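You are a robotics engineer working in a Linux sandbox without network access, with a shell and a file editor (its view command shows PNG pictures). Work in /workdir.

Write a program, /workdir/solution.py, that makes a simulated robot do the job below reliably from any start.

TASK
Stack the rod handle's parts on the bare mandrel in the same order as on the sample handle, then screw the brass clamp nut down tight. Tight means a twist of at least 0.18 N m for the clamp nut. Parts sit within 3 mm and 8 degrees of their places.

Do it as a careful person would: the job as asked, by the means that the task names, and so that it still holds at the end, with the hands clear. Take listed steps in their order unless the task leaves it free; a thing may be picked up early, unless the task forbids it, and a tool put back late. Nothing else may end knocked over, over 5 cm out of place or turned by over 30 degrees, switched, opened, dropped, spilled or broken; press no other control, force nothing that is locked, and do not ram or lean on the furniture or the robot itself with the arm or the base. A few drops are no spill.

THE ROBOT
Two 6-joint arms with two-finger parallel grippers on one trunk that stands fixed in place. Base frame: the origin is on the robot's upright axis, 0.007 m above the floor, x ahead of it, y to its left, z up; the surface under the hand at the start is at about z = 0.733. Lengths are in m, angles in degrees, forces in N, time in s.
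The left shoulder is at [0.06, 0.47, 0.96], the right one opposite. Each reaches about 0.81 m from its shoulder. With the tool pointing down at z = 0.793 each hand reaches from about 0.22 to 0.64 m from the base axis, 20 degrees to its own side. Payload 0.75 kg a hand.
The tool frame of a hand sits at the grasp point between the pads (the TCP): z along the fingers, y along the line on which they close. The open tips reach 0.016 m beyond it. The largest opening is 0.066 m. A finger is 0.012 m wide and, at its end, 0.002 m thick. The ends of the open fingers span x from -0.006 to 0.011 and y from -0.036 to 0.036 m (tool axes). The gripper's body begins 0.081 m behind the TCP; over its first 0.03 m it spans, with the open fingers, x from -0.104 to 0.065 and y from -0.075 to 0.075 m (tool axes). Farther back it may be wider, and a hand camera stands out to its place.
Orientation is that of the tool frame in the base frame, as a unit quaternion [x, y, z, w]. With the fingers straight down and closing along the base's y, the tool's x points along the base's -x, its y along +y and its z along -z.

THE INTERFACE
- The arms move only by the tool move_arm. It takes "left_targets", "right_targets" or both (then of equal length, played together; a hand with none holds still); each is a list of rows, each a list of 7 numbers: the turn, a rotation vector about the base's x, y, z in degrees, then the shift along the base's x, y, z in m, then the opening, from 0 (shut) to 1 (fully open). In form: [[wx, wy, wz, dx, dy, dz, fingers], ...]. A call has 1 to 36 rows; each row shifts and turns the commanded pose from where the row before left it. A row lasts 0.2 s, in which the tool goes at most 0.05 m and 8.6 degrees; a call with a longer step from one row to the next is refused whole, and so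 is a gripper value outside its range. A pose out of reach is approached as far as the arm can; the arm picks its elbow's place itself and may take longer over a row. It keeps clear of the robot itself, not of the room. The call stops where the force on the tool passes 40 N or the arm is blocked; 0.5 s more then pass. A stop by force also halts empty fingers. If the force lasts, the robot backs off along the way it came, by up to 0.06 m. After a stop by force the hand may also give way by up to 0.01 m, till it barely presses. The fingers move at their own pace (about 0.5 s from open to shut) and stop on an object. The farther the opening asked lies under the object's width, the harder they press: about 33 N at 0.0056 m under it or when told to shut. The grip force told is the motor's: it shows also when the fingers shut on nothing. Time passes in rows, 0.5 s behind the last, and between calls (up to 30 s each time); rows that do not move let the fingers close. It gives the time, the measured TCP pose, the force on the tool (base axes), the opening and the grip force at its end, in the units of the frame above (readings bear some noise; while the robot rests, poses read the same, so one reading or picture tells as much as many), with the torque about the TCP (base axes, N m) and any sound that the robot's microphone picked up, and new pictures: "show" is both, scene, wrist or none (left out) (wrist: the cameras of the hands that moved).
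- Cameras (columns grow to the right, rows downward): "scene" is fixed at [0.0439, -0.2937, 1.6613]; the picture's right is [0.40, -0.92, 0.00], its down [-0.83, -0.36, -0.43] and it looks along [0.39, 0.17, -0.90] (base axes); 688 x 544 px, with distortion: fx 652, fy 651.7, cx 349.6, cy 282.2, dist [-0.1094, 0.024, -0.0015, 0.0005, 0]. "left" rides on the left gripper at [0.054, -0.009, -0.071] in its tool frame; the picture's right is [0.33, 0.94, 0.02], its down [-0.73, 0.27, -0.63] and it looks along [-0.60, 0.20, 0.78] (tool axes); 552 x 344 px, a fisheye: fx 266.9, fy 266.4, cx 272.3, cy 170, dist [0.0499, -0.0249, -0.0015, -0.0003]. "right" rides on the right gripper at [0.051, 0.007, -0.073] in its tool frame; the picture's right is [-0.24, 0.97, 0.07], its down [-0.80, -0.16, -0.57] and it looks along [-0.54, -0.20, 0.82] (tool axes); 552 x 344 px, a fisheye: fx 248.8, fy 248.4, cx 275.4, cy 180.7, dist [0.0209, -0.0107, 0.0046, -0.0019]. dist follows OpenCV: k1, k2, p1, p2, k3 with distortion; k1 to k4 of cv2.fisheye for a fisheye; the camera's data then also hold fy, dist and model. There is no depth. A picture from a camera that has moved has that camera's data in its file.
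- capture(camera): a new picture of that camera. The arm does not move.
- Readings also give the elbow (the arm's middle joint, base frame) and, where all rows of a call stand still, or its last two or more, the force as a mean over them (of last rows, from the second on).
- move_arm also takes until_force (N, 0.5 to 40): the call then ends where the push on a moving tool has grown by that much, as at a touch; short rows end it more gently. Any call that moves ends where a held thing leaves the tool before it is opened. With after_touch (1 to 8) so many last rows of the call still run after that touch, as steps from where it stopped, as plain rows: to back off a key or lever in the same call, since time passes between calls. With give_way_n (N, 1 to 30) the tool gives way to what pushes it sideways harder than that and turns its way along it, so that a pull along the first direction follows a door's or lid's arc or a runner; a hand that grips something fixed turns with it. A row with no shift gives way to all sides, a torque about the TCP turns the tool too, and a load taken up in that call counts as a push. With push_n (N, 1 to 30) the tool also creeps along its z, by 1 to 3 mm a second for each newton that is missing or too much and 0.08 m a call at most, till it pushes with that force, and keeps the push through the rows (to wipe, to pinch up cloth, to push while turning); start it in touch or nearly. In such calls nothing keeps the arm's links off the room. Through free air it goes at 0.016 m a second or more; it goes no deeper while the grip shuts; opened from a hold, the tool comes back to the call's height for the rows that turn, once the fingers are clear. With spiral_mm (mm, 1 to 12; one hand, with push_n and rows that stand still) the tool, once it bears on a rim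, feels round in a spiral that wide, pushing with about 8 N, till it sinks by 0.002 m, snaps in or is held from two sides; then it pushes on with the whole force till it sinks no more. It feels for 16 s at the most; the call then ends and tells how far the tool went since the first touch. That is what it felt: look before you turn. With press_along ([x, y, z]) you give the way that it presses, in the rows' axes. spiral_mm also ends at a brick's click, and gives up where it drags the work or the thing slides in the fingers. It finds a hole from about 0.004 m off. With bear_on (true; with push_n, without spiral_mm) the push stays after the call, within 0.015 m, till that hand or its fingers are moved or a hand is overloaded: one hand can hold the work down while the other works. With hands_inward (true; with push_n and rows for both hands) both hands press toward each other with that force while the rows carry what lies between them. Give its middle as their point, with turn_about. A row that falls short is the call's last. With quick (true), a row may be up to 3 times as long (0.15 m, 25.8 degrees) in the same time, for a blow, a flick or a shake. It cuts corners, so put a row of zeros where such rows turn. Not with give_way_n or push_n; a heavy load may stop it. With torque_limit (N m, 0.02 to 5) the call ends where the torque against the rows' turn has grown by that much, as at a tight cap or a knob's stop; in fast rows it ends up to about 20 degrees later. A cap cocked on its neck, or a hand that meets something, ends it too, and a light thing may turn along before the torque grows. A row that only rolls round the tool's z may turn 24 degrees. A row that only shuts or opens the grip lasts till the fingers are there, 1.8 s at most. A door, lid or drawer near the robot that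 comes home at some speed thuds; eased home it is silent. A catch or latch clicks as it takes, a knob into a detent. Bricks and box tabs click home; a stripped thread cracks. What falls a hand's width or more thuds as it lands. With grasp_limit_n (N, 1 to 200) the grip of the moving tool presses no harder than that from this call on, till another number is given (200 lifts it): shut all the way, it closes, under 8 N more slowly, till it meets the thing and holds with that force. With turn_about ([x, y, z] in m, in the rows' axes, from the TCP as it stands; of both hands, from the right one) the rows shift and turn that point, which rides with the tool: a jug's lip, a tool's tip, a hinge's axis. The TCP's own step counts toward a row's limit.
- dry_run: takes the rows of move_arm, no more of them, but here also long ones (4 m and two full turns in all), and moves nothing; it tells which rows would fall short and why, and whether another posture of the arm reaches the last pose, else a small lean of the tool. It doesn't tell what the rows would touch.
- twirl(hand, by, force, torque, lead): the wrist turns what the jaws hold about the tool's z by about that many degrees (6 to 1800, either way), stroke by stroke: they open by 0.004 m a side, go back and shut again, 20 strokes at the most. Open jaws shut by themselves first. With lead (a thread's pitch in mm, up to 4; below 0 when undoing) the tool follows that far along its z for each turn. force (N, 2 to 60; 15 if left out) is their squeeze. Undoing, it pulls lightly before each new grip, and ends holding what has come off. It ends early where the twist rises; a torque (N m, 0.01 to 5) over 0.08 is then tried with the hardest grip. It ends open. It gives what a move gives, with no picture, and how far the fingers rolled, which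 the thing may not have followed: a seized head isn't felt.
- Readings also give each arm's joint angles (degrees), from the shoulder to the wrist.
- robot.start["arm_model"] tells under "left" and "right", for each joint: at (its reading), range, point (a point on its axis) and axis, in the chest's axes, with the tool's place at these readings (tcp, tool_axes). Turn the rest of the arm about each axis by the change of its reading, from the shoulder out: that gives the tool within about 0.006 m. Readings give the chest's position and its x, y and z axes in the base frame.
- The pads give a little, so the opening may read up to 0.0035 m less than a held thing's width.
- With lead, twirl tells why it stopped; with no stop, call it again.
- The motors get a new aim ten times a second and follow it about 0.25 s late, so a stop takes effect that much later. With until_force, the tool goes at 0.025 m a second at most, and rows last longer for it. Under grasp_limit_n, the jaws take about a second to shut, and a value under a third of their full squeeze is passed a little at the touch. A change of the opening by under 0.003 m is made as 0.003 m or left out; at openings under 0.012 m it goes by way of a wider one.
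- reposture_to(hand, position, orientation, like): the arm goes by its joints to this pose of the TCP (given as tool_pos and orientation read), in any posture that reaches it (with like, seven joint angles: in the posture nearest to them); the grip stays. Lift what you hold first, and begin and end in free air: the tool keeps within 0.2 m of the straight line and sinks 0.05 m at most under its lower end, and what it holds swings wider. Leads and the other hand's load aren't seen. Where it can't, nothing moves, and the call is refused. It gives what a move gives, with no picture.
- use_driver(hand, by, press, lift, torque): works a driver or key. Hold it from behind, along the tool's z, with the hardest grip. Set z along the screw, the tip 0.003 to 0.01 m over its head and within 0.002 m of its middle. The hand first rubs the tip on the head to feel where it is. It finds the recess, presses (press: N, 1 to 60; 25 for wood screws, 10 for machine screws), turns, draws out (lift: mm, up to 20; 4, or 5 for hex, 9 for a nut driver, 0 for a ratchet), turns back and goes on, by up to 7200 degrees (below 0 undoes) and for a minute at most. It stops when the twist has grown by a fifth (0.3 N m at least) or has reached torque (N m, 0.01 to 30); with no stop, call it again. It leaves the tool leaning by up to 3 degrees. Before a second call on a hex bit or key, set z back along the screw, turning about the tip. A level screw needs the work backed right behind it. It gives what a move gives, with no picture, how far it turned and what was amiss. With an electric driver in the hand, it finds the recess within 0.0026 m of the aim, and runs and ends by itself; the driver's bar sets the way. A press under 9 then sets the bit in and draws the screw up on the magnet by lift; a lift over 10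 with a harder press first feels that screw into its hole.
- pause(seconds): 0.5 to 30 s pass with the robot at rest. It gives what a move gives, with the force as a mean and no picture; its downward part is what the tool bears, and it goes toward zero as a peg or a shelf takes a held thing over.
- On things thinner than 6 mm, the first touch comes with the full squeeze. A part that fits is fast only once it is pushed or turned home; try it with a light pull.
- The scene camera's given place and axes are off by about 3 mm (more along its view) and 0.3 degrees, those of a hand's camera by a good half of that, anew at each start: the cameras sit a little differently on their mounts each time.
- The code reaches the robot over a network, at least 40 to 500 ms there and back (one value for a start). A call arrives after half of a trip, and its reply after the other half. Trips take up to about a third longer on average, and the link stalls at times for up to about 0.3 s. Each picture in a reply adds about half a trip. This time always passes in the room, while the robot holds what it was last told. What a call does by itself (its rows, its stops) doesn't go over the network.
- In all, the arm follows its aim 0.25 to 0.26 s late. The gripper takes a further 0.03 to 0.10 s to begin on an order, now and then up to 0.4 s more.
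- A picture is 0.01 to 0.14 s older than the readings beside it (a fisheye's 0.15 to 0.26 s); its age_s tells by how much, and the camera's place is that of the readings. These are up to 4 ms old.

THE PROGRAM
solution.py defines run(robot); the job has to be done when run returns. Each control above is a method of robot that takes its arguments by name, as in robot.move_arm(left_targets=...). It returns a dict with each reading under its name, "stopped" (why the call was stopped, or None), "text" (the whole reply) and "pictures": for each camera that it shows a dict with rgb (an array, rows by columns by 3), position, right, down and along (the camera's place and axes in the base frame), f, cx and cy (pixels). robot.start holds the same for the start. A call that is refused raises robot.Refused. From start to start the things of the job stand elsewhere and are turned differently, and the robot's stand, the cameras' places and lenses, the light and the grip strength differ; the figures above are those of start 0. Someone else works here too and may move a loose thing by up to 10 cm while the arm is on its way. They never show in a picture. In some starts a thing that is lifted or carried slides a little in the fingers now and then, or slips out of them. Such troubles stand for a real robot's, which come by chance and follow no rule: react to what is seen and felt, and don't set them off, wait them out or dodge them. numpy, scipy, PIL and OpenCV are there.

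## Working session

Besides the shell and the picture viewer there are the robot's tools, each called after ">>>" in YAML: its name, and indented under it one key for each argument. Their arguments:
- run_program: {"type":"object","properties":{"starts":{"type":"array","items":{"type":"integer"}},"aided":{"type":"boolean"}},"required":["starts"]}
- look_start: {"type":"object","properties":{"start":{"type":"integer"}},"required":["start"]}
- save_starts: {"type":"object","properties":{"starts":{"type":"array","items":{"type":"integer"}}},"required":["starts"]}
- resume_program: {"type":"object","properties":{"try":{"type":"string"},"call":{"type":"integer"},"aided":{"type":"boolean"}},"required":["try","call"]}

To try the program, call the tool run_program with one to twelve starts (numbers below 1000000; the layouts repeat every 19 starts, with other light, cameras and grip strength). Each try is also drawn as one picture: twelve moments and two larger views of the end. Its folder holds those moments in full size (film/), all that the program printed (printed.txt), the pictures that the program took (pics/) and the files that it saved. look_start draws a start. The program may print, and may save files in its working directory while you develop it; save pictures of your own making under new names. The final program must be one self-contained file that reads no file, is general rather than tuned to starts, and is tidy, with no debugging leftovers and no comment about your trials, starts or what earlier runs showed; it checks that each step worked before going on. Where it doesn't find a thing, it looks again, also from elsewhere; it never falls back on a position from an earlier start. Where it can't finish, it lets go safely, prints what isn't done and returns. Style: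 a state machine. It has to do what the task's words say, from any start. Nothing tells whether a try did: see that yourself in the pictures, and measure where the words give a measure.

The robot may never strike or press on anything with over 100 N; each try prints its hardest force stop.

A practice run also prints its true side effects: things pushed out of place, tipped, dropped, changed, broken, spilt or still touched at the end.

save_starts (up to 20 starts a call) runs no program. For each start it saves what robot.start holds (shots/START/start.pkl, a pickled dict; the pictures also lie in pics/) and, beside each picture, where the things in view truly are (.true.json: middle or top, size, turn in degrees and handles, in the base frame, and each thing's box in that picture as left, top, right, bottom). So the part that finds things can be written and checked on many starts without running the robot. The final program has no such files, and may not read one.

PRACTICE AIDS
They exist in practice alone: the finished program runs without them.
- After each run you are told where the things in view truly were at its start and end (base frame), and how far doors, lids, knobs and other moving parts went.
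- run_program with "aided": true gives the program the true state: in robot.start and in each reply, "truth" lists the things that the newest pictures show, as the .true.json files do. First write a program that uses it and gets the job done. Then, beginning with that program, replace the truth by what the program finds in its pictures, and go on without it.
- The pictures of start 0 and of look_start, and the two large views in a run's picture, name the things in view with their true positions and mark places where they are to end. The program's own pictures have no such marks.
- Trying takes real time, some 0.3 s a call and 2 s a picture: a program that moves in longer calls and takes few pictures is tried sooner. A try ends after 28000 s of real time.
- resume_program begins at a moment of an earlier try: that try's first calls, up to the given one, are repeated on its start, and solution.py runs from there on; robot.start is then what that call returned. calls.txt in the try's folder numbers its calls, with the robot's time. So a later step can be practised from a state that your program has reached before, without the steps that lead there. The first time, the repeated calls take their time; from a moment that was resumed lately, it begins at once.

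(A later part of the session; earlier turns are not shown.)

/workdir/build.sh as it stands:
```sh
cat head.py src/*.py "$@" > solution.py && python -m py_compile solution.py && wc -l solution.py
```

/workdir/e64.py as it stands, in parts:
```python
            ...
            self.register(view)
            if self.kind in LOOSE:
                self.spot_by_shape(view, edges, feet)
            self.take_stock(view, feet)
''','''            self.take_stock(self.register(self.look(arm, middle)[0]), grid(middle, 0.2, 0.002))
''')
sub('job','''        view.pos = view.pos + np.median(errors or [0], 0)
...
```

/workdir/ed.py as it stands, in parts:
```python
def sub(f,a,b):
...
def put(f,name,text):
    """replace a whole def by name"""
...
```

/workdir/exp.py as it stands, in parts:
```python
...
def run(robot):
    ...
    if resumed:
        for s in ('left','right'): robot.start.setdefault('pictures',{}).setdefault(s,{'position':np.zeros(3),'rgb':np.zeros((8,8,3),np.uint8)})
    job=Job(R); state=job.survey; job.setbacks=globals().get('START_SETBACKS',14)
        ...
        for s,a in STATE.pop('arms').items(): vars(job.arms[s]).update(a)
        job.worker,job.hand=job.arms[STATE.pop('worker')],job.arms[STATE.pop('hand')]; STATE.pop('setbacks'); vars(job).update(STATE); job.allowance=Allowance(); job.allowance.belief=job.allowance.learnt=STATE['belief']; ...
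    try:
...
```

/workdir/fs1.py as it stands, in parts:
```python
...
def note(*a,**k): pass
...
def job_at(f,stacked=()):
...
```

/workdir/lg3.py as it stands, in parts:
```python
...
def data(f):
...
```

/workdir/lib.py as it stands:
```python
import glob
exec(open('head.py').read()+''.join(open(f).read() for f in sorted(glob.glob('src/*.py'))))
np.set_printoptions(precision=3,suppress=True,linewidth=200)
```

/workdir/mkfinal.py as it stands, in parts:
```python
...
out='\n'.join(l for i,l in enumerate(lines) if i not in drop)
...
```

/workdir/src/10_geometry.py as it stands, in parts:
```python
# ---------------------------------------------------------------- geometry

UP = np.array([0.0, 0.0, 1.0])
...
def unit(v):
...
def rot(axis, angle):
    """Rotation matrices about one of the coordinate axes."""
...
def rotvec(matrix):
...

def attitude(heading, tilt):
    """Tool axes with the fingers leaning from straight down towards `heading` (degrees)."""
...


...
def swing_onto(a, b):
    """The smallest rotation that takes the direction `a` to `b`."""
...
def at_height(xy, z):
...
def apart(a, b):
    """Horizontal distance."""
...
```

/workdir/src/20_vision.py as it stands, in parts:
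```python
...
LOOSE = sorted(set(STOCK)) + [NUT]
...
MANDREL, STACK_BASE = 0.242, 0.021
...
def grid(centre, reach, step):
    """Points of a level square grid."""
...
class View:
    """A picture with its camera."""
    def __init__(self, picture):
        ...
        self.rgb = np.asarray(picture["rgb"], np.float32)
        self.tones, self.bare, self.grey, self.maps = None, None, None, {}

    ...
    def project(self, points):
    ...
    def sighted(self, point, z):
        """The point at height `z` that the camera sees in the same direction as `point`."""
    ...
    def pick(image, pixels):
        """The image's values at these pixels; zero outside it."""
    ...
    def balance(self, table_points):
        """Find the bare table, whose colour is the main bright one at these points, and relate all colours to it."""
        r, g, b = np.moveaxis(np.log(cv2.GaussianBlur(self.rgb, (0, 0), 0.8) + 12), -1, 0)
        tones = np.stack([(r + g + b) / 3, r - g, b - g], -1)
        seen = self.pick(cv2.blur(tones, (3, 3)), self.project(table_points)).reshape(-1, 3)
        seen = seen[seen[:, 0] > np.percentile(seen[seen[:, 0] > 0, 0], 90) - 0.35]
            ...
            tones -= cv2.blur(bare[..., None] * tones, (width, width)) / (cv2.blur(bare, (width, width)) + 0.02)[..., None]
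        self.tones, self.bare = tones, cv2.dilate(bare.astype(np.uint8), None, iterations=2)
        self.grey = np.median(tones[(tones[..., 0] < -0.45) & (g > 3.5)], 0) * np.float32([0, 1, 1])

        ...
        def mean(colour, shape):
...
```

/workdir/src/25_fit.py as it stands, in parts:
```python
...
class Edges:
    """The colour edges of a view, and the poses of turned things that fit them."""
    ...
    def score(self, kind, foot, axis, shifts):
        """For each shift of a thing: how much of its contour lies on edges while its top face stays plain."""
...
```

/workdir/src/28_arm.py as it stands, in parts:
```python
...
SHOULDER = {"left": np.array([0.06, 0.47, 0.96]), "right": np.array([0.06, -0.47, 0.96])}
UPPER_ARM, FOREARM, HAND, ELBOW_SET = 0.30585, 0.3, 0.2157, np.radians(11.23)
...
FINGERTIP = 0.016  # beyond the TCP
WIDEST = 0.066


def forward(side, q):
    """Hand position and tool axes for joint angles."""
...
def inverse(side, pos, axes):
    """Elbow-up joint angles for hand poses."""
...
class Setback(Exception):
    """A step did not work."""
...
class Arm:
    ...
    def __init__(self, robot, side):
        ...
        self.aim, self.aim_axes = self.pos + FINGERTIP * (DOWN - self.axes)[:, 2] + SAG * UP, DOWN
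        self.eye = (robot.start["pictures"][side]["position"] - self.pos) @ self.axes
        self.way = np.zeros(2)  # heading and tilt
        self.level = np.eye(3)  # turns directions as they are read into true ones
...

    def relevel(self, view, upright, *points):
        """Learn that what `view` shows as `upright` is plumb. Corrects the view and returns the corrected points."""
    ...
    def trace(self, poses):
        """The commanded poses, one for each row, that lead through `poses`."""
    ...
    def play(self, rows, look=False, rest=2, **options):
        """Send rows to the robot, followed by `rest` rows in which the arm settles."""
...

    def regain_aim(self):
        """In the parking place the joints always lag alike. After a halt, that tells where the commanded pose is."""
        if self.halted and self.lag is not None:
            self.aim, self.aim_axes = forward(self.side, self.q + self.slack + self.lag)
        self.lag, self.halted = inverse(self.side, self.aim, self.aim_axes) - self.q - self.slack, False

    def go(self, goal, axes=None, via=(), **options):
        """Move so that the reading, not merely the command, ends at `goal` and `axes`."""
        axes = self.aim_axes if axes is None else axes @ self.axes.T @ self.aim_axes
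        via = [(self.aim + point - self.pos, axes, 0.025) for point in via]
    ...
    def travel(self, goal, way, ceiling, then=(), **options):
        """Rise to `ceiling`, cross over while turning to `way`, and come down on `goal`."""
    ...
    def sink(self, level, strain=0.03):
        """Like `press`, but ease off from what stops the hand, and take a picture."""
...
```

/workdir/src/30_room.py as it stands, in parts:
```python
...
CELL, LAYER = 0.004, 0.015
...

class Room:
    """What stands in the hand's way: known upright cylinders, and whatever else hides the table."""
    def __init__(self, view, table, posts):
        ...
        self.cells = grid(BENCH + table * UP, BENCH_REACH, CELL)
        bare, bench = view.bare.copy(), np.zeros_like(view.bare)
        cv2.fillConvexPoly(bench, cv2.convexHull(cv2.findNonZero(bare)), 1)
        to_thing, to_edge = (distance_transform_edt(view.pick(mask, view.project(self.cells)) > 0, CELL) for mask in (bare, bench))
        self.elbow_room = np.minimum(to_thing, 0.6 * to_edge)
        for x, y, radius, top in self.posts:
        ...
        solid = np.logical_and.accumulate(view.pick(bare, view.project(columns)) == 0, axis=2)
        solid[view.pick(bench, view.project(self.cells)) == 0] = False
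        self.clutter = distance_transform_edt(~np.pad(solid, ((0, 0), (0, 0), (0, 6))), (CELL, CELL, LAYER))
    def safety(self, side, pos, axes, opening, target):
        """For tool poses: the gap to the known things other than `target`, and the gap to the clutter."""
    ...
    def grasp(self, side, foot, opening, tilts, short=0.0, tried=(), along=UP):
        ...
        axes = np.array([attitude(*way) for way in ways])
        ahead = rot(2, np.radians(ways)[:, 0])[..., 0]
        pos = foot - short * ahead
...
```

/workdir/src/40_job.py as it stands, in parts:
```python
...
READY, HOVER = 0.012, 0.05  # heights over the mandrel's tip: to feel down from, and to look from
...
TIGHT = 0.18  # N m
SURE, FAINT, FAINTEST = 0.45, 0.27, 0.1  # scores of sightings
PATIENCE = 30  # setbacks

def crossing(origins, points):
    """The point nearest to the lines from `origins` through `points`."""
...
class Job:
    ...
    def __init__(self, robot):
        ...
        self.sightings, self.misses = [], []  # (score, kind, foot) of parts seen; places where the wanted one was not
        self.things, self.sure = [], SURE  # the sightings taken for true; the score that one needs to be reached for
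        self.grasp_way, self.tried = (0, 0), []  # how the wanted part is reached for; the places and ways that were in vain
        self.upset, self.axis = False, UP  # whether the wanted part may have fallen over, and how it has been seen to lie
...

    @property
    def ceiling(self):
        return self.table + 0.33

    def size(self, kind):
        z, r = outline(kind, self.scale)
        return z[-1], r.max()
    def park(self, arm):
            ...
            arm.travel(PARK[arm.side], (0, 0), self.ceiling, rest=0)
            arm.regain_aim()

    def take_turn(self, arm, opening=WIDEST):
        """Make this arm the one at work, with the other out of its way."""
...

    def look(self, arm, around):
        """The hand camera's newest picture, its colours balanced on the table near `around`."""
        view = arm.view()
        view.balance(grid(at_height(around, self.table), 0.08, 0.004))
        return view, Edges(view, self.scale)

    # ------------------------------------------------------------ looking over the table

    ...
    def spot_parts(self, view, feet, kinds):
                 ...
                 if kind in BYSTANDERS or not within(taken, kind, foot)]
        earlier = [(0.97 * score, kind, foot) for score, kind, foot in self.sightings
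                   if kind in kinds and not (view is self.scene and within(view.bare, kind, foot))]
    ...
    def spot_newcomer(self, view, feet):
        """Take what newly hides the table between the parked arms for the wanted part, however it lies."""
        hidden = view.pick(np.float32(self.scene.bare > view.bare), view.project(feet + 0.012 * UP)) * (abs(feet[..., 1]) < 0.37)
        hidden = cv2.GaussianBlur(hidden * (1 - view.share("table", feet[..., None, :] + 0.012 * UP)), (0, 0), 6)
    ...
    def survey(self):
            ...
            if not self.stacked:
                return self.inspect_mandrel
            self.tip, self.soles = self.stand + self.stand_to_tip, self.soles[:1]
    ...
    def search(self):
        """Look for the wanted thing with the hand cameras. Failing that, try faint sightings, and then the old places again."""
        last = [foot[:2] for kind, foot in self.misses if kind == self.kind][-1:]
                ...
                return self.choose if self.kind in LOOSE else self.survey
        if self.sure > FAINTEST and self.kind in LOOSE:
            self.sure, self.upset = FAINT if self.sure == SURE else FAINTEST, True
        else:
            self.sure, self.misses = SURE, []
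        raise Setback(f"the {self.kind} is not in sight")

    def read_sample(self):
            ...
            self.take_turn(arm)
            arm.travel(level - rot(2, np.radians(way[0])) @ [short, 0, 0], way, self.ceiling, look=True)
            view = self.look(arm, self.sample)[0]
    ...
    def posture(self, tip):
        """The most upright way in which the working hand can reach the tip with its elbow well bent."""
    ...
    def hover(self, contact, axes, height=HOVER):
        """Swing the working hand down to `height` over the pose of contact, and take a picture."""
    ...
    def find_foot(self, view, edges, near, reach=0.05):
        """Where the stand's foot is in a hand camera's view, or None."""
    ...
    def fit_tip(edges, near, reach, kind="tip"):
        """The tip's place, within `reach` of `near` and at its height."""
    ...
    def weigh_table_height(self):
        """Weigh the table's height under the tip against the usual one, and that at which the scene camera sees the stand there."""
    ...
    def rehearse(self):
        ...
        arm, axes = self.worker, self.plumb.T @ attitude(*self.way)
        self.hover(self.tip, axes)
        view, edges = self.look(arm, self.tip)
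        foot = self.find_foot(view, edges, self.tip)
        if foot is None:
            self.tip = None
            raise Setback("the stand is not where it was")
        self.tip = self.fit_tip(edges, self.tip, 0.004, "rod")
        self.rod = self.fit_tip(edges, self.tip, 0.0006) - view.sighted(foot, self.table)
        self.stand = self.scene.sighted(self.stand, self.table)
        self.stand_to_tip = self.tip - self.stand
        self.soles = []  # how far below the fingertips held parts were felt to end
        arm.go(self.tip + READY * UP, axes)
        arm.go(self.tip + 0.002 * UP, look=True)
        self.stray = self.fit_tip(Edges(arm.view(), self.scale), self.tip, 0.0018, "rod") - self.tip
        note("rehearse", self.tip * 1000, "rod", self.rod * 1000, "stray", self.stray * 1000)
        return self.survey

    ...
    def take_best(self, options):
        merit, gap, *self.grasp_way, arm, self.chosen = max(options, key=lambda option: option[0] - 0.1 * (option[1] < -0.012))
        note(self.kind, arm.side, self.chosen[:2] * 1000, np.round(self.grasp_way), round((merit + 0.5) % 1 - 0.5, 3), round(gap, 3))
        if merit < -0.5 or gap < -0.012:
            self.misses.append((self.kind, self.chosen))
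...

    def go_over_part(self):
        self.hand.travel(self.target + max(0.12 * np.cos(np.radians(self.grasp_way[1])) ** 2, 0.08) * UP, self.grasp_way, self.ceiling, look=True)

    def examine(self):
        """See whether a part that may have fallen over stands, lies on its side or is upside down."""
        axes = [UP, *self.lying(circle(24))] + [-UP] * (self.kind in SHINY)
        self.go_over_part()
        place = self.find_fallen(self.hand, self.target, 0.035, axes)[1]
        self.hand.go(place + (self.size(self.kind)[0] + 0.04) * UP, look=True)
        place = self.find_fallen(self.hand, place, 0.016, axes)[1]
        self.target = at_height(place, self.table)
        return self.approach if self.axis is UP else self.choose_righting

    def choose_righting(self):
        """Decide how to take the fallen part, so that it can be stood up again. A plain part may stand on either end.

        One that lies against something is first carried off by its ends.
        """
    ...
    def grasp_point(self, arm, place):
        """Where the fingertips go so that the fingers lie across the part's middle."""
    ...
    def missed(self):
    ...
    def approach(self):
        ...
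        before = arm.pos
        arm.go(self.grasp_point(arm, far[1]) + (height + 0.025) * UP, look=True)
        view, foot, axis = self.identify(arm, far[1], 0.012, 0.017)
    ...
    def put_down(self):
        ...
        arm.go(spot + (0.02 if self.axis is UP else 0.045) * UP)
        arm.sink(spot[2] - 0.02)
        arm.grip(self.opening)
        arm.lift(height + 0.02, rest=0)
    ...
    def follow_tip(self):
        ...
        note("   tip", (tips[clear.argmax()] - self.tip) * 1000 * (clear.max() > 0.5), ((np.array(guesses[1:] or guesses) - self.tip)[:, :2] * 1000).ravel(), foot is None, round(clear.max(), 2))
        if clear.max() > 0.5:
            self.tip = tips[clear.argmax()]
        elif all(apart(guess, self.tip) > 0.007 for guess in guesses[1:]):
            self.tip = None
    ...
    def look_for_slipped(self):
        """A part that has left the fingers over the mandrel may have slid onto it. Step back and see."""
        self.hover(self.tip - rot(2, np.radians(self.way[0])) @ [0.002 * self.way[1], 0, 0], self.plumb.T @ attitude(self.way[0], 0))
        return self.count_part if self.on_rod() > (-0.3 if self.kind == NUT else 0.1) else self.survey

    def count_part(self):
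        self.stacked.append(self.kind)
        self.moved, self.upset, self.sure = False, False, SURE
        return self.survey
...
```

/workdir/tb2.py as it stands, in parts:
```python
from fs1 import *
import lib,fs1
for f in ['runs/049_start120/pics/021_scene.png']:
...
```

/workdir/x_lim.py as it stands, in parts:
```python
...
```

```bash
cd /workdir && for d in runs/03[468]* runs/04[348]*; do [ -f $d/notes.txt ] && grep -E "^[0-9]+ +tip .*(True|False)" $d/notes.txt | awk -v d=${d#runs/} '{n++; if($(NF-1)=="True")t++; s+=$NF; if(m==""||$NF<m)m=$NF} END{if(n&&(t>0||m<0.6))printf "%s n%d nofoot%d mean%.2f min%.2f | ",d,n,t,s/n,m}'; done | sed 's/_start/:/g'; echo; grep -h rehearse runs/04[348]*/notes.txt | tr -s ' ' | sed 's/.*rod//' | tr '\n' ' ' | cut -c1-1200
```

```text
034:11 n37 nofoot0 mean0.56 min0.25 | 034:12 n32 nofoot0 mean0.59 min0.08 | 034:13 n9 nofoot0 mean0.39 min0.36 | 034:15 n19 nofoot1 mean0.50 min0.04 | 034:16 n10 nofoot0 mean0.51 min0.42 | 034:17 n27 nofoot0 mean0.56 min0.10 | 034:3 n23 nofoot0 mean0.50 min0.26 | 034:4 n34 nofoot1 mean0.40 min0.03 | 034:6 n28 nofoot1 mean0.38 min0.12 | 034:8 n47 nofoot0 mean0.52 min0.16 | 034:9 n26 nofoot6 mean0.27 min0.02 | 036:14 n49 nofoot0 mean0.50 min0.39 | 036:19 n82 nofoot44 mean0.69 min0.22 | 036:20 n41 nofoot14 mean0.82 min0.77 | 036:21 n35 nofoot0 mean0.63 min0.52 | 036:26 n25 nofoot0 mean0.85 min0.54 | 036:29 n25 nofoot0 mean0.66 min0.35 | 036:33 n18 nofoot0 mean0.49 min0.39 | 038:37 n10 nofoot0 mean0.90 min0.45 | 043:44 n13 nofoot0 mean0.86 min0.16 | 043:49 n58 nofoot37 mean0.69 min0.16 | 043:50 n27 nofoot0 mean0.73 min0.54 | 043:54 n26 nofoot1 mean0.77 min0.33 | 044:41 n20 nofoot0 mean0.71 min0.59 | 044:47 n17 nofoot0 mean0.75 min0.42 | 044:49 n14 nofoot4 mean0.88 min0.75 | 044:58 n14 nofoot2 mean0.91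 min0.78 | 048:57 n18 nofoot2 mean0.82 min0.69 | 048:68 n14 nofoot0 mean0.81 min0.49 | 048:73 n23 nofoot0 mean0.79 min0.41 | 
 [ -1.5 -0.5 228.6] stray [-0.2 0.8 -0. ]  [ 1.4 0.7 236.3] stray [ 0.4 -0.4 -0. ]  [ -0.2 0.3 238.2] stray [-0.3 0.1 0. ]  [ 0.2 0.3 231.1] stray [-0.5 0.7 -0. ]  [ 0.5 0.5 229.6] stray [-1. 0.7 -0. ]  [ 0.4 -0.4 227.3] stray [-0.5 0.4 -0. ]  [ 1.4 1.2 234.9] stray [ 0.6 -0.8 0. ]  [ 0.4 0.3 236.2] stray [ 0.1 -0.5 0. ]  [ 0.4 0.2 236.2] stray [ 0. -0.4 -0. ]  [ -0.3 0.7 223.6] stray [0.1 0.1 0. ]  [ -0.3 0.4 222.8] stray [-0.1 -0.2 0. ]  [ -0. -2.3 217.4] stray [-0.5 0.7 -0. ]  [ -0.3 0.1 239.3] stray [-0.4 -0.1 0. ]  [ -0.4 0.7 233.4] stray [-0.2 0.2 -0. ]  [ 0.1 0. 225.1] stray [ 0.3 -0.3 0. ]  [ 0.3 1. 221.8] stray [-0.3 -0.6 -0. ]  [ 1. 0.5 219.3] stray [ 1.3 -0.4 0. ]  [ 0.1 -0.3 223.5] stray [ 0.1 -0.6 -0. ]  [ 0.2 -2.7 222.9] stray [ 0.2 -0.3 0. ]  [ 0.8 0.2 236.5] stray [ 0.7 -0.4 -0. ]  [ -0.5 -0. 232.3] stray [ 0.3 -0. -0. ]  [ -0.4 0.8 239.3] stray [-0.3 0.3 -0. ]  [ -0.6 -1.4 233.6] stray [ 0.4 -0. -0. ]  [ 3.1 -0.4 227.2] stray [ 1.2 -0.5 0. ]  [ 0.3 0.6 221.5] stray [0. 0.2 0. ] 
```

```bash
cd /workdir && cat ed.py | head -20; cat > e74.py <<'E'
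from ed import *
# --- the table's own region
sub('vision','self.tones, self.bare, self.grey, self.maps = None, None, None, {}','self.tones, self.bare, self.field, self.grey, self.maps = None, None, None, None, {}')
sub('vision','''        """Find the bare table, whose colour is the main bright one at these points, and relate all colours to it."""''',
'''        """Find the bare table, whose colour is the main bright one at these points, and relate all colours to it.

        The field is the one piece of it that has most of the points. Other pieces may be floor of the same colour.
        """''')
sub('vision','''        self.tones, self.bare = tones, cv2.dilate(bare.astype(np.uint8), None, iterations=2)
''','''        main = 1 + np.bincount(self.pick(bare * np.float32(regions), self.project(table_points).round()).astype(int).ravel(), minlength=2)[1:].argmax()
        self.tones, (self.bare, self.field) = tones, (cv2.dilate(np.uint8(mask), None, iterations=2) for mask in (bare, regions == main))
''')
sub('room','''class Room:''','''def hull(mask):
    return cv2.fillConvexPoly(np.zeros_like(mask), cv2.convexHull(cv2.findNonZero(mask)), 1)


class Room:''')
sub('room','''        bare, bench = view.bare.copy(), np.zeros_like(view.bare)
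        cv2.fillConvexPoly(bench, cv2.convexHull(cv2.findNonZero(bare)), 1)
        to_thing, to_edge = (distance_transform_edt(view.pick(mask, view.project(self.cells)) > 0, CELL) for mask in (bare, bench))
''','''        bare, pixels = view.bare.copy(), view.project(self.cells)
        to_thing, to_edge = (distance_transform_edt(view.pick(mask, pixels) > 0, CELL) for mask in (view.field, hull(view.field)))
''')
sub('room','solid[view.pick(bench, view.project(self.cells)) == 0] = False','solid[view.pick(hull(view.bare), pixels) == 0] = False')
sub('job','np.float32(self.scene.bare > view.bare)','np.float32(self.scene.field > view.bare)')
sub('job','''        arm.sink(spot[2] - 0.02)
''','''        if not arm.sink(min(spot[2], self.target[2]) - 0.03):
            self.room.elbow_room[apart(self.room.cells, spot) < 0.08] = 0
            raise Setback(f"there is no table under the {self.kind}")
''')
put('job','look','''    def look(self, arm, around):
        """The hand camera's newest picture, its colours balanced on the table that it shows nearest to `around`."""
        view, cells = arm.view(), self.room.cells
        far = apart(cells, around) + 0.1 * (self.room.elbow_room == 0) + (view.pick(view.rgb, view.project(cells)).max(-1) == 0)
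        view.balance(cells[far < np.sort(far, None)[1500]])
        return view, Edges(view, self.scale)
''')
# --- field of view
sub('arm','''WIDEST = 0.066
''','''WIDEST = 0.066
VIEW_MARGIN = np.radians(10)  # between a thing that is looked at and the edge of the picture
''')
sub('arm','''        self.eye = (robot.start["pictures"][side]["position"] - self.pos) @ self.axes
''','''        camera = View(robot.start["pictures"][side])
        brim = camera.data["cy"] / camera.data["fy"] - VIEW_MARGIN
        self.eye, self.inward = [camera.pos - self.pos, camera.axes @ [0, np.cos(brim), np.sin(brim)]] @ self.axes
''')
sub('arm','''    def relevel(self''','''    def stand_back(self, pos, way, point):
        """How far the hand has to stand back from `pos` for its camera to have `point` well in view."""
        eye, inward = [self.eye, self.inward] @ attitude(*way).T
        return max((pos + eye - point) @ inward / (towards(way[0]) @ inward), 0)

    def relevel(self''')
sub('geometry','''def attitude(heading''','''def towards(heading):
    """The level direction with this heading (degrees)."""
    return rot(2, np.radians(heading))[..., 0]


def attitude(heading''')
sub('room','ahead = rot(2, np.radians(ways)[:, 0])[..., 0]','ahead = towards(np.array(ways)[:, 0])')
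sub('job','level - rot(2, np.radians(way[0])) @ [short, 0, 0]','level - short * towards(way[0])')
put('job','go_over_part','''    def go_over_part(self):
        """Come down to look at the wanted part, standing back from it as far as the camera needs and the room allows."""
        arm, way = self.hand, self.grasp_way
        over = self.target + max(0.12 * np.cos(np.radians(way[1])) ** 2, 0.08) * UP
        places = np.linspace(over, over - arm.stand_back(over, way, self.target) * towards(way[0]), 8)
        gaps = self.room.safety(arm.side, places, attitude(*way), arm.opening, self.target)[0]
        arm.travel(places[np.logical_and.accumulate(gaps >= min(gaps[0], 0.012))][-1], way, self.ceiling, look=True)

    def close_in(self, point, height):
        """Come down to `height` over this point of the table and look, unless it is another place, with no room."""
        arm = self.hand
        gap = self.room.safety(arm.side, at_height(point, self.table + height), attitude(*arm.way), arm.opening, self.chosen)[0]
        note("   close in", round(apart(point, self.chosen), 3), round(gap, 3))
        if apart(point, self.chosen) > 0.03 and gap < -0.004:
            raise self.missed()
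        arm.go(point + height * UP, look=True)
''')
sub('job','self.hand.go(place + (self.size(self.kind)[0] + 0.04) * UP, look=True)','self.close_in(place, self.size(self.kind)[0] + 0.04)')
sub('job','arm.go(self.grasp_point(arm, far[1]) + (height + 0.025) * UP, look=True)','self.close_in(self.grasp_point(arm, far[1]), height + 0.025)')
# --- the commanded pose
put('arm','regain_aim','''    def regain_aim(self):
        """In the parking place the joints always lag alike. That tells where the commanded pose is, if rows were left out."""
        if self.lag is not None:
            aim, axes = forward(self.side, self.q + self.slack + self.lag)
            note("   regain", self.halted, round(np.linalg.norm(aim - self.aim) * 1000, 1))
            if self.halted or np.linalg.norm(aim - self.aim) > 0.012:
                self.aim, self.aim_axes = aim, axes
        self.lag, self.halted = inverse(self.side, self.aim, self.aim_axes) - self.q - self.slack, False
''')
# --- rounds of searching
sub('job','''SURE, FAINT, FAINTEST = 0.45, 0.27, 0.1  # scores of sightings
PATIENCE = 30  # setbacks''','''FAINTEST = 0.1  # score of a sighting
ROUNDS = (0.45, 0.001), (0.45, -0.008), (0.27, 0.008), (FAINTEST, 0.008)  # of seeking a part: the least score, and the least gap for the hand
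PATIENCE = 45  # setbacks''')
sub('job','''        self.things, self.sure = [], SURE  # the sightings taken for true; the score that one needs to be reached for
''','''        self.things, self.round = [], 0  # the sightings taken for true; the round of seeking the wanted part
''')
sub('job','''    def size(self, kind):''','''    @property
    def sure(self):
        """The score that a sighting needs to be reached for."""
        return ROUNDS[self.round][0]

    def size(self, kind):''')
sub('job','''Failing that, try faint sightings, and then the old places again."""''','''Failing that, try the old places again, and then faint sightings."""''')
sub('job','''        if self.sure > FAINTEST and self.kind in LOOSE:
            self.sure, self.upset = FAINT if self.sure == SURE else FAINTEST, True
        else:
            self.sure, self.misses = SURE, []
''','''        if self.kind in LOOSE:
            self.round, self.upset = (self.round + 1) % len(ROUNDS), True
        if self.round < 2 or self.kind not in LOOSE:
            self.misses = []
''')
sub('job','''        merit, gap, *self.grasp_way, arm, self.chosen = max(options, key=lambda option: option[0] - 0.1 * (option[1] < -0.012))
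''','''        least = ROUNDS[self.round][1]
        merit, gap, *self.grasp_way, arm, self.chosen = max(options, key=lambda option: option[0] - 0.1 * (option[1] < least))
''')
sub('job','if merit < -0.5 or gap < -0.012:','if merit < -0.5 or gap < least:')
sub('job','self.moved, self.upset, self.sure = False, False, SURE','self.moved, self.upset, self.round = False, False, 0')
# --- the mandrel
put('job','inspect_mandrel','''    def overlook(self, tip):
        """Hover with the hand upright, and so far short of the tip that its camera has the whole stand in view."""
        arm, (heading, tilt) = self.worker, self.way
        back = max(arm.stand_back(tip + HOVER * UP, (heading, 4), at_height(tip, self.table)), HAND * np.sin(np.radians(tilt)))
        self.hover(tip - back * towards(heading), self.plumb.T @ attitude(heading, 0))

    def sweep(self, tip):
        """Look at the mandrel from the hand's place and from each side of it: the places, the views and their edges."""
        arm, looks = self.worker, []
        for swing in (0, -3, 6):
            if swing:
                spin = rot(2, np.radians(swing))
                arm.play(arm.trace([(SHOULDER[arm.side] + spin @ (arm.aim - SHOULDER[arm.side]), spin @ arm.aim_axes, 0.025)]), look=True)
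            looks.append((arm.pos, *self.look(arm, tip)))
        return zip(*looks)

    def agree_on_tip(self, all_edges, guesses, reach):
        """The tip in each of several pictures, where it lies about equally far off its guess in all of them."""
        shifts = grid(np.zeros(3), reach, 0.0005)
        votes = sum(cv2.dilate(edges.score("rod", guess, UP, shifts.reshape(-1, 3)).reshape(shifts.shape[:2]), np.ones((7, 7)))
                    for edges, guess in zip(all_edges, guesses))
        shift = shifts.reshape(-1, 3)[cv2.blur(votes, (3, 3)).argmax()]
        note("   votes", shift * 1000, round(votes.max() / 3, 2))
        return np.array([self.fit_tip(edges, guess + shift, 0.003, "rod") for edges, guess in zip(all_edges, guesses)])

    def inspect_mandrel(self):
        """Find the tip and the true vertical by looking at the whole mandrel from three places."""
        tip = self.stand + MANDREL * self.scale * UP
        arm = self.worker = min(self.arms.values(), key=lambda a: apart(SHOULDER[a.side], tip))
        self.take_turn(arm)
        self.tip, self.plumb = None, arm.level
        self.way = self.posture(tip)
        self.overlook(tip)
        hands, views, all_edges = self.sweep(tip)
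        feet = [self.find_foot(view, edges, tip) for view, edges in zip(views, all_edges)]
        if any(foot is None for foot in feet):
            self.misses.append(("stand", self.stand))
            self.stand = None
            raise Setback("the stand is not where it was")
        tips = self.agree_on_tip(all_edges, feet + MANDREL * self.scale * UP, 0.028)
        seen, level = np.array([[view.pos for view in views], tips, feet]) - hands, np.eye(3)
        for _ in range(3):
            eyes, tips, feet = hands + seen @ level.T
            tip = crossing(eyes, tips)
            self.table = tip[2] - MANDREL * self.scale
            feet = eyes + (feet - eyes) * (self.table - eyes[:, 2:]) / (feet - eyes)[:, 2:]
            level = swing_onto(unit(tip - feet.mean(0)), UP) @ level
        self.tip, self.plumb = tip, level @ arm.level
        arm.level = self.plumb
        self.weigh_table_height()
        self.way = self.posture(self.tip)
        note("tip", self.tip * 1000, "scale", round(self.scale, 3), "table", round(self.table, 4), np.degrees(rotvec(arm.level)), np.round(self.way), (tips - self.tip).ravel() * 1000, round(apart(hands[0], tip), 3))
        return self.rehearse
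''')
sub('job','''        self.hover(self.tip, axes)
        view, edges = self.look(arm, self.tip)
        foot = self.find_foot(view, edges, self.tip)
        if foot is None:
            self.tip = None
            raise Setback("the stand is not where it was")
        self.tip = self.fit_tip(edges, self.tip, 0.004, "rod")
        self.rod = self.fit_tip(edges, self.tip, 0.0006) - view.sighted(foot, self.table)
        self.stand = self.scene.sighted(self.stand, self.table)
        self.stand_to_tip = self.tip - self.stand
        self.soles = []  # how far below the fingertips held parts were felt to end
        arm.go(self.tip + READY * UP, axes)
        arm.go(self.tip + 0.002 * UP, look=True)
        self.stray = self.fit_tip(Edges(arm.view(), self.scale), self.tip, 0.0018, "rod") - self.tip
        note("rehearse", self.tip * 1000, "rod", self.rod * 1000, "stray", self.stray * 1000)
''','''        tip, self.tip = self.tip, None
        self.hover(tip, axes)
        _, views, all_edges = self.sweep(tip)
        seen = crossing(np.array([view.pos for view in views]), self.agree_on_tip(all_edges, [tip] * 3, 0.009))
        note("   again", (seen - tip) * 1000)
        if np.linalg.norm(seen - tip) > 0.025:
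            raise Setback("the tip is not where it was")
        self.hover(seen, axes)
        view, edges = self.look(arm, seen)
        tip = self.fit_tip(edges, seen, 0.003, "rod")
        foot, end = self.find_foot(view, edges, tip, 0.012), self.fit_tip(edges, tip, 0.0006)
        self.rod = end - (at_height(end, self.table) if foot is None else view.sighted(foot, self.table))
        self.clarity = edges.score("tip", end, UP, np.zeros((1, 3)))[0]
        self.stand = self.scene.sighted(self.stand, self.table)
        self.stand_to_tip = tip - self.stand
        self.soles = []  # how far below the fingertips held parts were felt to end
        arm.go(tip + READY * UP, axes)
        arm.go(tip + 0.002 * UP, look=True)
        self.tip, self.stray = tip, self.fit_tip(Edges(arm.view(), self.scale), tip, 0.0018, "rod") - tip
        note("rehearse", self.tip * 1000, "rod", self.rod * 1000, "stray", self.stray * 1000, foot is None, round(self.clarity, 2))
''')
sub('job','''        if clear.max() > 0.5:
            self.tip = tips[clear.argmax()]
''','''        if clear.max() > (0.5 if guesses[1:] else min(0.5, 0.15 + 0.65 * self.clarity)):
            self.tip = tips[clear.argmax()]
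''')
sub('job','''        self.hover(self.tip - rot(2, np.radians(self.way[0])) @ [0.002 * self.way[1], 0, 0], self.plumb.T @ attitude(self.way[0], 0))
''','''        self.overlook(self.tip)
''')
E
python e74.py && sed -i "s/{'position':np.zeros(3),'rgb':np.zeros((8,8,3),np.uint8)}/{'position':np.zeros(3),'rgb':np.zeros((8,8,3),np.uint8),'right':[1,0,0],'down':[0,1,0],'along':[0,0,1],'cy':1,'fy':1}/; s/{'bare':np.zeros((544,688),np.uint8)}/{'field':np.zeros((544,688),np.uint8)}/" exp.py && sed -i "s/j.sure,j.tried=\(.*\),SURE,/j.round,j.tried=\1,0,/" fs1.py && python mkfinal.py /tmp/f.py && grep -n "SURE\|FAINT\b" src/*.py; export OMP_NUM_THREADS=1; python tb2.py
```

```text
def sub(f,a,b):
    import glob; f,=glob.glob(f'src/*{f}*')
    s=open(f).read(); assert s.count(a)==1,(f,a,s.count(a)); open(f,'w').write(s.replace(a,b))
def put(f,name,text):
    """replace a whole def by name"""
    import glob,re; f,=glob.glob(f'src/*{f}*'); L=open(f).read().split('\n')
    i,=[k for k,l in enumerate(L) if re.match(rf' *def {name}\(',l)]; ind=len(L[i])-len(L[i].lstrip()); j=i+1
    while j<len(L) and (not L[j].strip() or len(L[j])-len(L[j].lstrip())>ind): j+=1
    while not L[j-1].strip(): j-=1
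    L[i:j]=text.strip('\n').split('\n') if text.strip() else []
    open(f,'w').write('\n'.join(L))
1740 lines 94189 bytes; longest 155
0.73 203587 (np.float64(-28.39581983806655), 0) [(0.017, array([0.354, 0.112])), (0.021, array([0.354, 0.136]))]
0.734 144823 (np.float64(-28.532980711359848), 0) [(0.017, array([0.378, 0.004])), (0.012, array([0.342, 0.136]))]
0.738 144823 (np.float64(-28.67061292312451), 0) [(0.016, array([0.378, 0.004])), (0.01, array([0.354, 0.136]))]
0.741 203587 (np.float64(-28.776400691942506), 0) [(0.017, array([0.354, 0.112])), (0.021, array([0.354, 0.136]))]
0.744 144823 (np.float64(-28.878499146508304), 0) [(0.014, array([0.354, 0.1  ])), (0.008, array([0.354, 0.112]))]
0.748 144823 (np.float64(-29.01063931013547), 0) [(0.015, array([0.354, 0.112])), (0.007, array([0.354, 0.124]))]
```

```bash
cd /workdir && cat > bt1.py <<'E'
from fs1 import *
import re,pickle,os
fs={}
for f in sorted(glob.glob('runs/0[34]*/pics/004_scene.png')): fs[int(re.search(r'start(\d+)',f)[1])]=f
out={}
for s,f in sorted(fs.items())[int(sys.argv[1])::2]:
    try: j=job_at(f)
    except Exception as e: print(s,'EXC',e); continue
    v=j.scene; v.maps={}; 
    b=sorted([x for x in j.sightings if x[1]=='butt ring'],key=first,reverse=True); r=sorted([x for x in j.sightings if x[1]=='reel seat'],key=first,reverse=True)
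    d=[min([apart(v.sighted(x[2]+.052*UP,j.table+.007),y[2]) for x in r[:1]] or [1]) for y in b]
    got=[x for x in j.things if x[1]=='butt ring']
    print(s,'reel',[round(float(x[0]),2) for x in r[:2]],'butt',' '.join(f"{'*' if got and y[2] is got[0][2] else ''}{y[0]:.2f}/{k*1000:.0f}" for y,k in zip(b[:3],d)),flush=True)
E
export OMP_NUM_THREADS=1; (python bt1.py 0 > /tmp/b0 & python bt1.py 1 > /tmp/b1; wait); cat /tmp/b0 /tmp/b1 | sort -n | sed 's/reel //;s/butt //' | paste - - 
```

```text
3 [0.73, 0.5] *0.69/261 0.58/2 0.48/292	4 [0.79, 0.69] *0.94/2 0.73/102 0.35/403
6 [0.89, 0.75] *0.95/118 0.74/8 0.42/283	8 [0.8, 0.66] *0.93/2 0.74/107 0.46/317
9 [0.78, 0.52] *0.86/2 0.80/238 0.33/166	11 [0.69, 0.34] *0.83/1 0.74/282 0.51/45
12 [0.71, 0.57] *0.87/42 0.70/1 0.38/437	13 [0.85, 0.58] *0.94/114 0.68/5 0.52/376
14 [0.38, 0.36] *0.52/315 0.42/9 0.30/249	15 [0.71, 0.69] *0.92/2 0.80/143 0.39/476
16 [0.77, 0.43] *0.82/106 0.76/2 0.30/474	17 [0.9, 0.57] 0.89/2 *0.69/156 0.32/366
18 [0.7, 0.68] *0.91/109 0.84/2 0.37/512	19 [0.75, 0.75] *0.93/2 0.79/174 0.39/431
20 [0.83, 0.66] *0.89/109 0.87/2 0.39/479	21 [0.52, 0.34] *0.73/234 0.55/2 0.34/363
23 [0.73, 0.66] *0.96/3 0.75/108 0.31/406	24 [0.63, 0.48] *0.81/324 0.67/5 0.36/616
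26 [0.68, 0.46] *0.79/46 0.58/1 0.37/300	27 [0.81, 0.75] *0.93/1 0.72/111 0.37/322
29 [0.78, 0.6] *0.92/119 0.71/6 0.44/264	33 [0.78, 0.42] 0.66/5 *0.52/315 0.34/414
37 [0.48, 0.32] *0.63/129 0.48/48 0.45/3	38 [0.83, 0.81] *0.94/2 0.73/177 0.43/425
41 [0.63, 0.62] *0.66/368 0.55/327 0.53/591	44 [0.8, 0.75] *0.94/1 0.77/112 0.35/373
47 [0.89, 0.58] *0.81/241 0.75/8 0.36/41	49 [0.68, 0.34] *0.71/2 0.69/281 0.49/40
50 [0.93, 0.82] 0.92/1 *0.92/48 0.29/450	53 [0.82, 0.68] *0.91/144 0.68/2 0.37/373
54 [0.72, 0.64] *0.91/2 0.75/139 0.44/392	55 [0.83, 0.42] *0.86/5 0.60/153 0.29/257
57 [0.83, 0.79] *0.90/178 0.84/5 0.46/303	58 [0.85, 0.77] *0.95/113 0.90/2 0.38/478
59 [0.77, 0.49] *0.85/249 0.75/6 0.31/347	61 [0.62, 0.61] *0.78/104 0.74/0 0.53/43
63 [0.76, 0.72] *0.94/2 0.72/121 0.38/377	64 [0.67, 0.45] *0.83/46 0.66/4 0.43/314
68 [0.78, 0.53] *0.92/270 0.78/6 0.48/366	71 [0.74, 0.33] 0.72/5 *0.40/408 0.28/374
73 [0.69, 0.62] *0.73/272 0.62/269 0.52/60	74 [0.63, 0.45] *0.75/1 0.50/135 0.45/382
100 [0.63, 0.49] *0.83/2 0.80/323 0.37/543	101 [0.65, 0.58] *0.88/122 0.71/2 0.30/325
102 [0.6, 0.53] *0.63/31 0.57/5 0.41/39	103 [0.77, 0.69] *0.91/3 0.80/115 0.30/325
104 [0.89, 0.66] *0.93/1 0.89/241 0.42/472	105 [0.6, 0.57] *0.90/112 0.75/2 0.65/522
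106 [0.71, 0.33] *0.81/2 0.72/278 0.50/40	107 [0.75, 0.61] *0.88/49 0.70/0 0.31/440
108 [0.77, 0.63] *0.88/126 0.77/4 0.45/398	109 [0.68, 0.42] *0.71/321 0.68/2 0.33/422
110 [0.83, 0.78] *0.95/1 0.88/144 0.46/501	111 [0.78, 0.73] *0.92/3 0.77/140 0.48/408
112 [0.75, 0.42] *0.82/3 0.63/151 0.29/370	113 [0.62, 0.44] *0.84/133 0.71/4 0.48/40
114 [0.73, 0.53] *0.61/3 0.60/38 0.43/142	115 [0.9, 0.67] *0.93/110 0.86/5 0.31/477
116 [0.67, 0.44] *0.74/251 0.67/2 0.38/473	117 [0.58, 0.52] *0.72/0 0.68/291 0.43/443
118 [0.66, 0.6] *0.88/111 0.68/1 0.31/382	119 [0.87, 0.51] *0.89/2 0.83/325 0.33/537
120 [0.77, 0.67] *0.96/2 0.72/121 0.48/376	121 [0.65, 0.56] *0.95/50 0.71/5 0.50/294
```

```bash
cd /workdir && cat > e75.py <<'E'
from ed import *
sub('job','''        earlier = [(0.97 * score''','''        for seat in [foot for _, kind, foot in found if kind == "reel seat"][:1]:  # its black top looks like a butt ring
            top = view.sighted(seat + 0.052 * UP, self.table + 0.007)
            found = [(score * (0.62 if kind == "butt ring" and apart(foot, top) < 0.012 else 1), kind, foot) for score, kind, foot in found]
        earlier = [(0.97 * score''')
E
python e75.py && echo 'MAX_CALLS=2000; START_SETBACKS=22' > x_lim.py && sh build.sh dev.py x_lim.py exp.py
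```

```text
1824 solution.py
```

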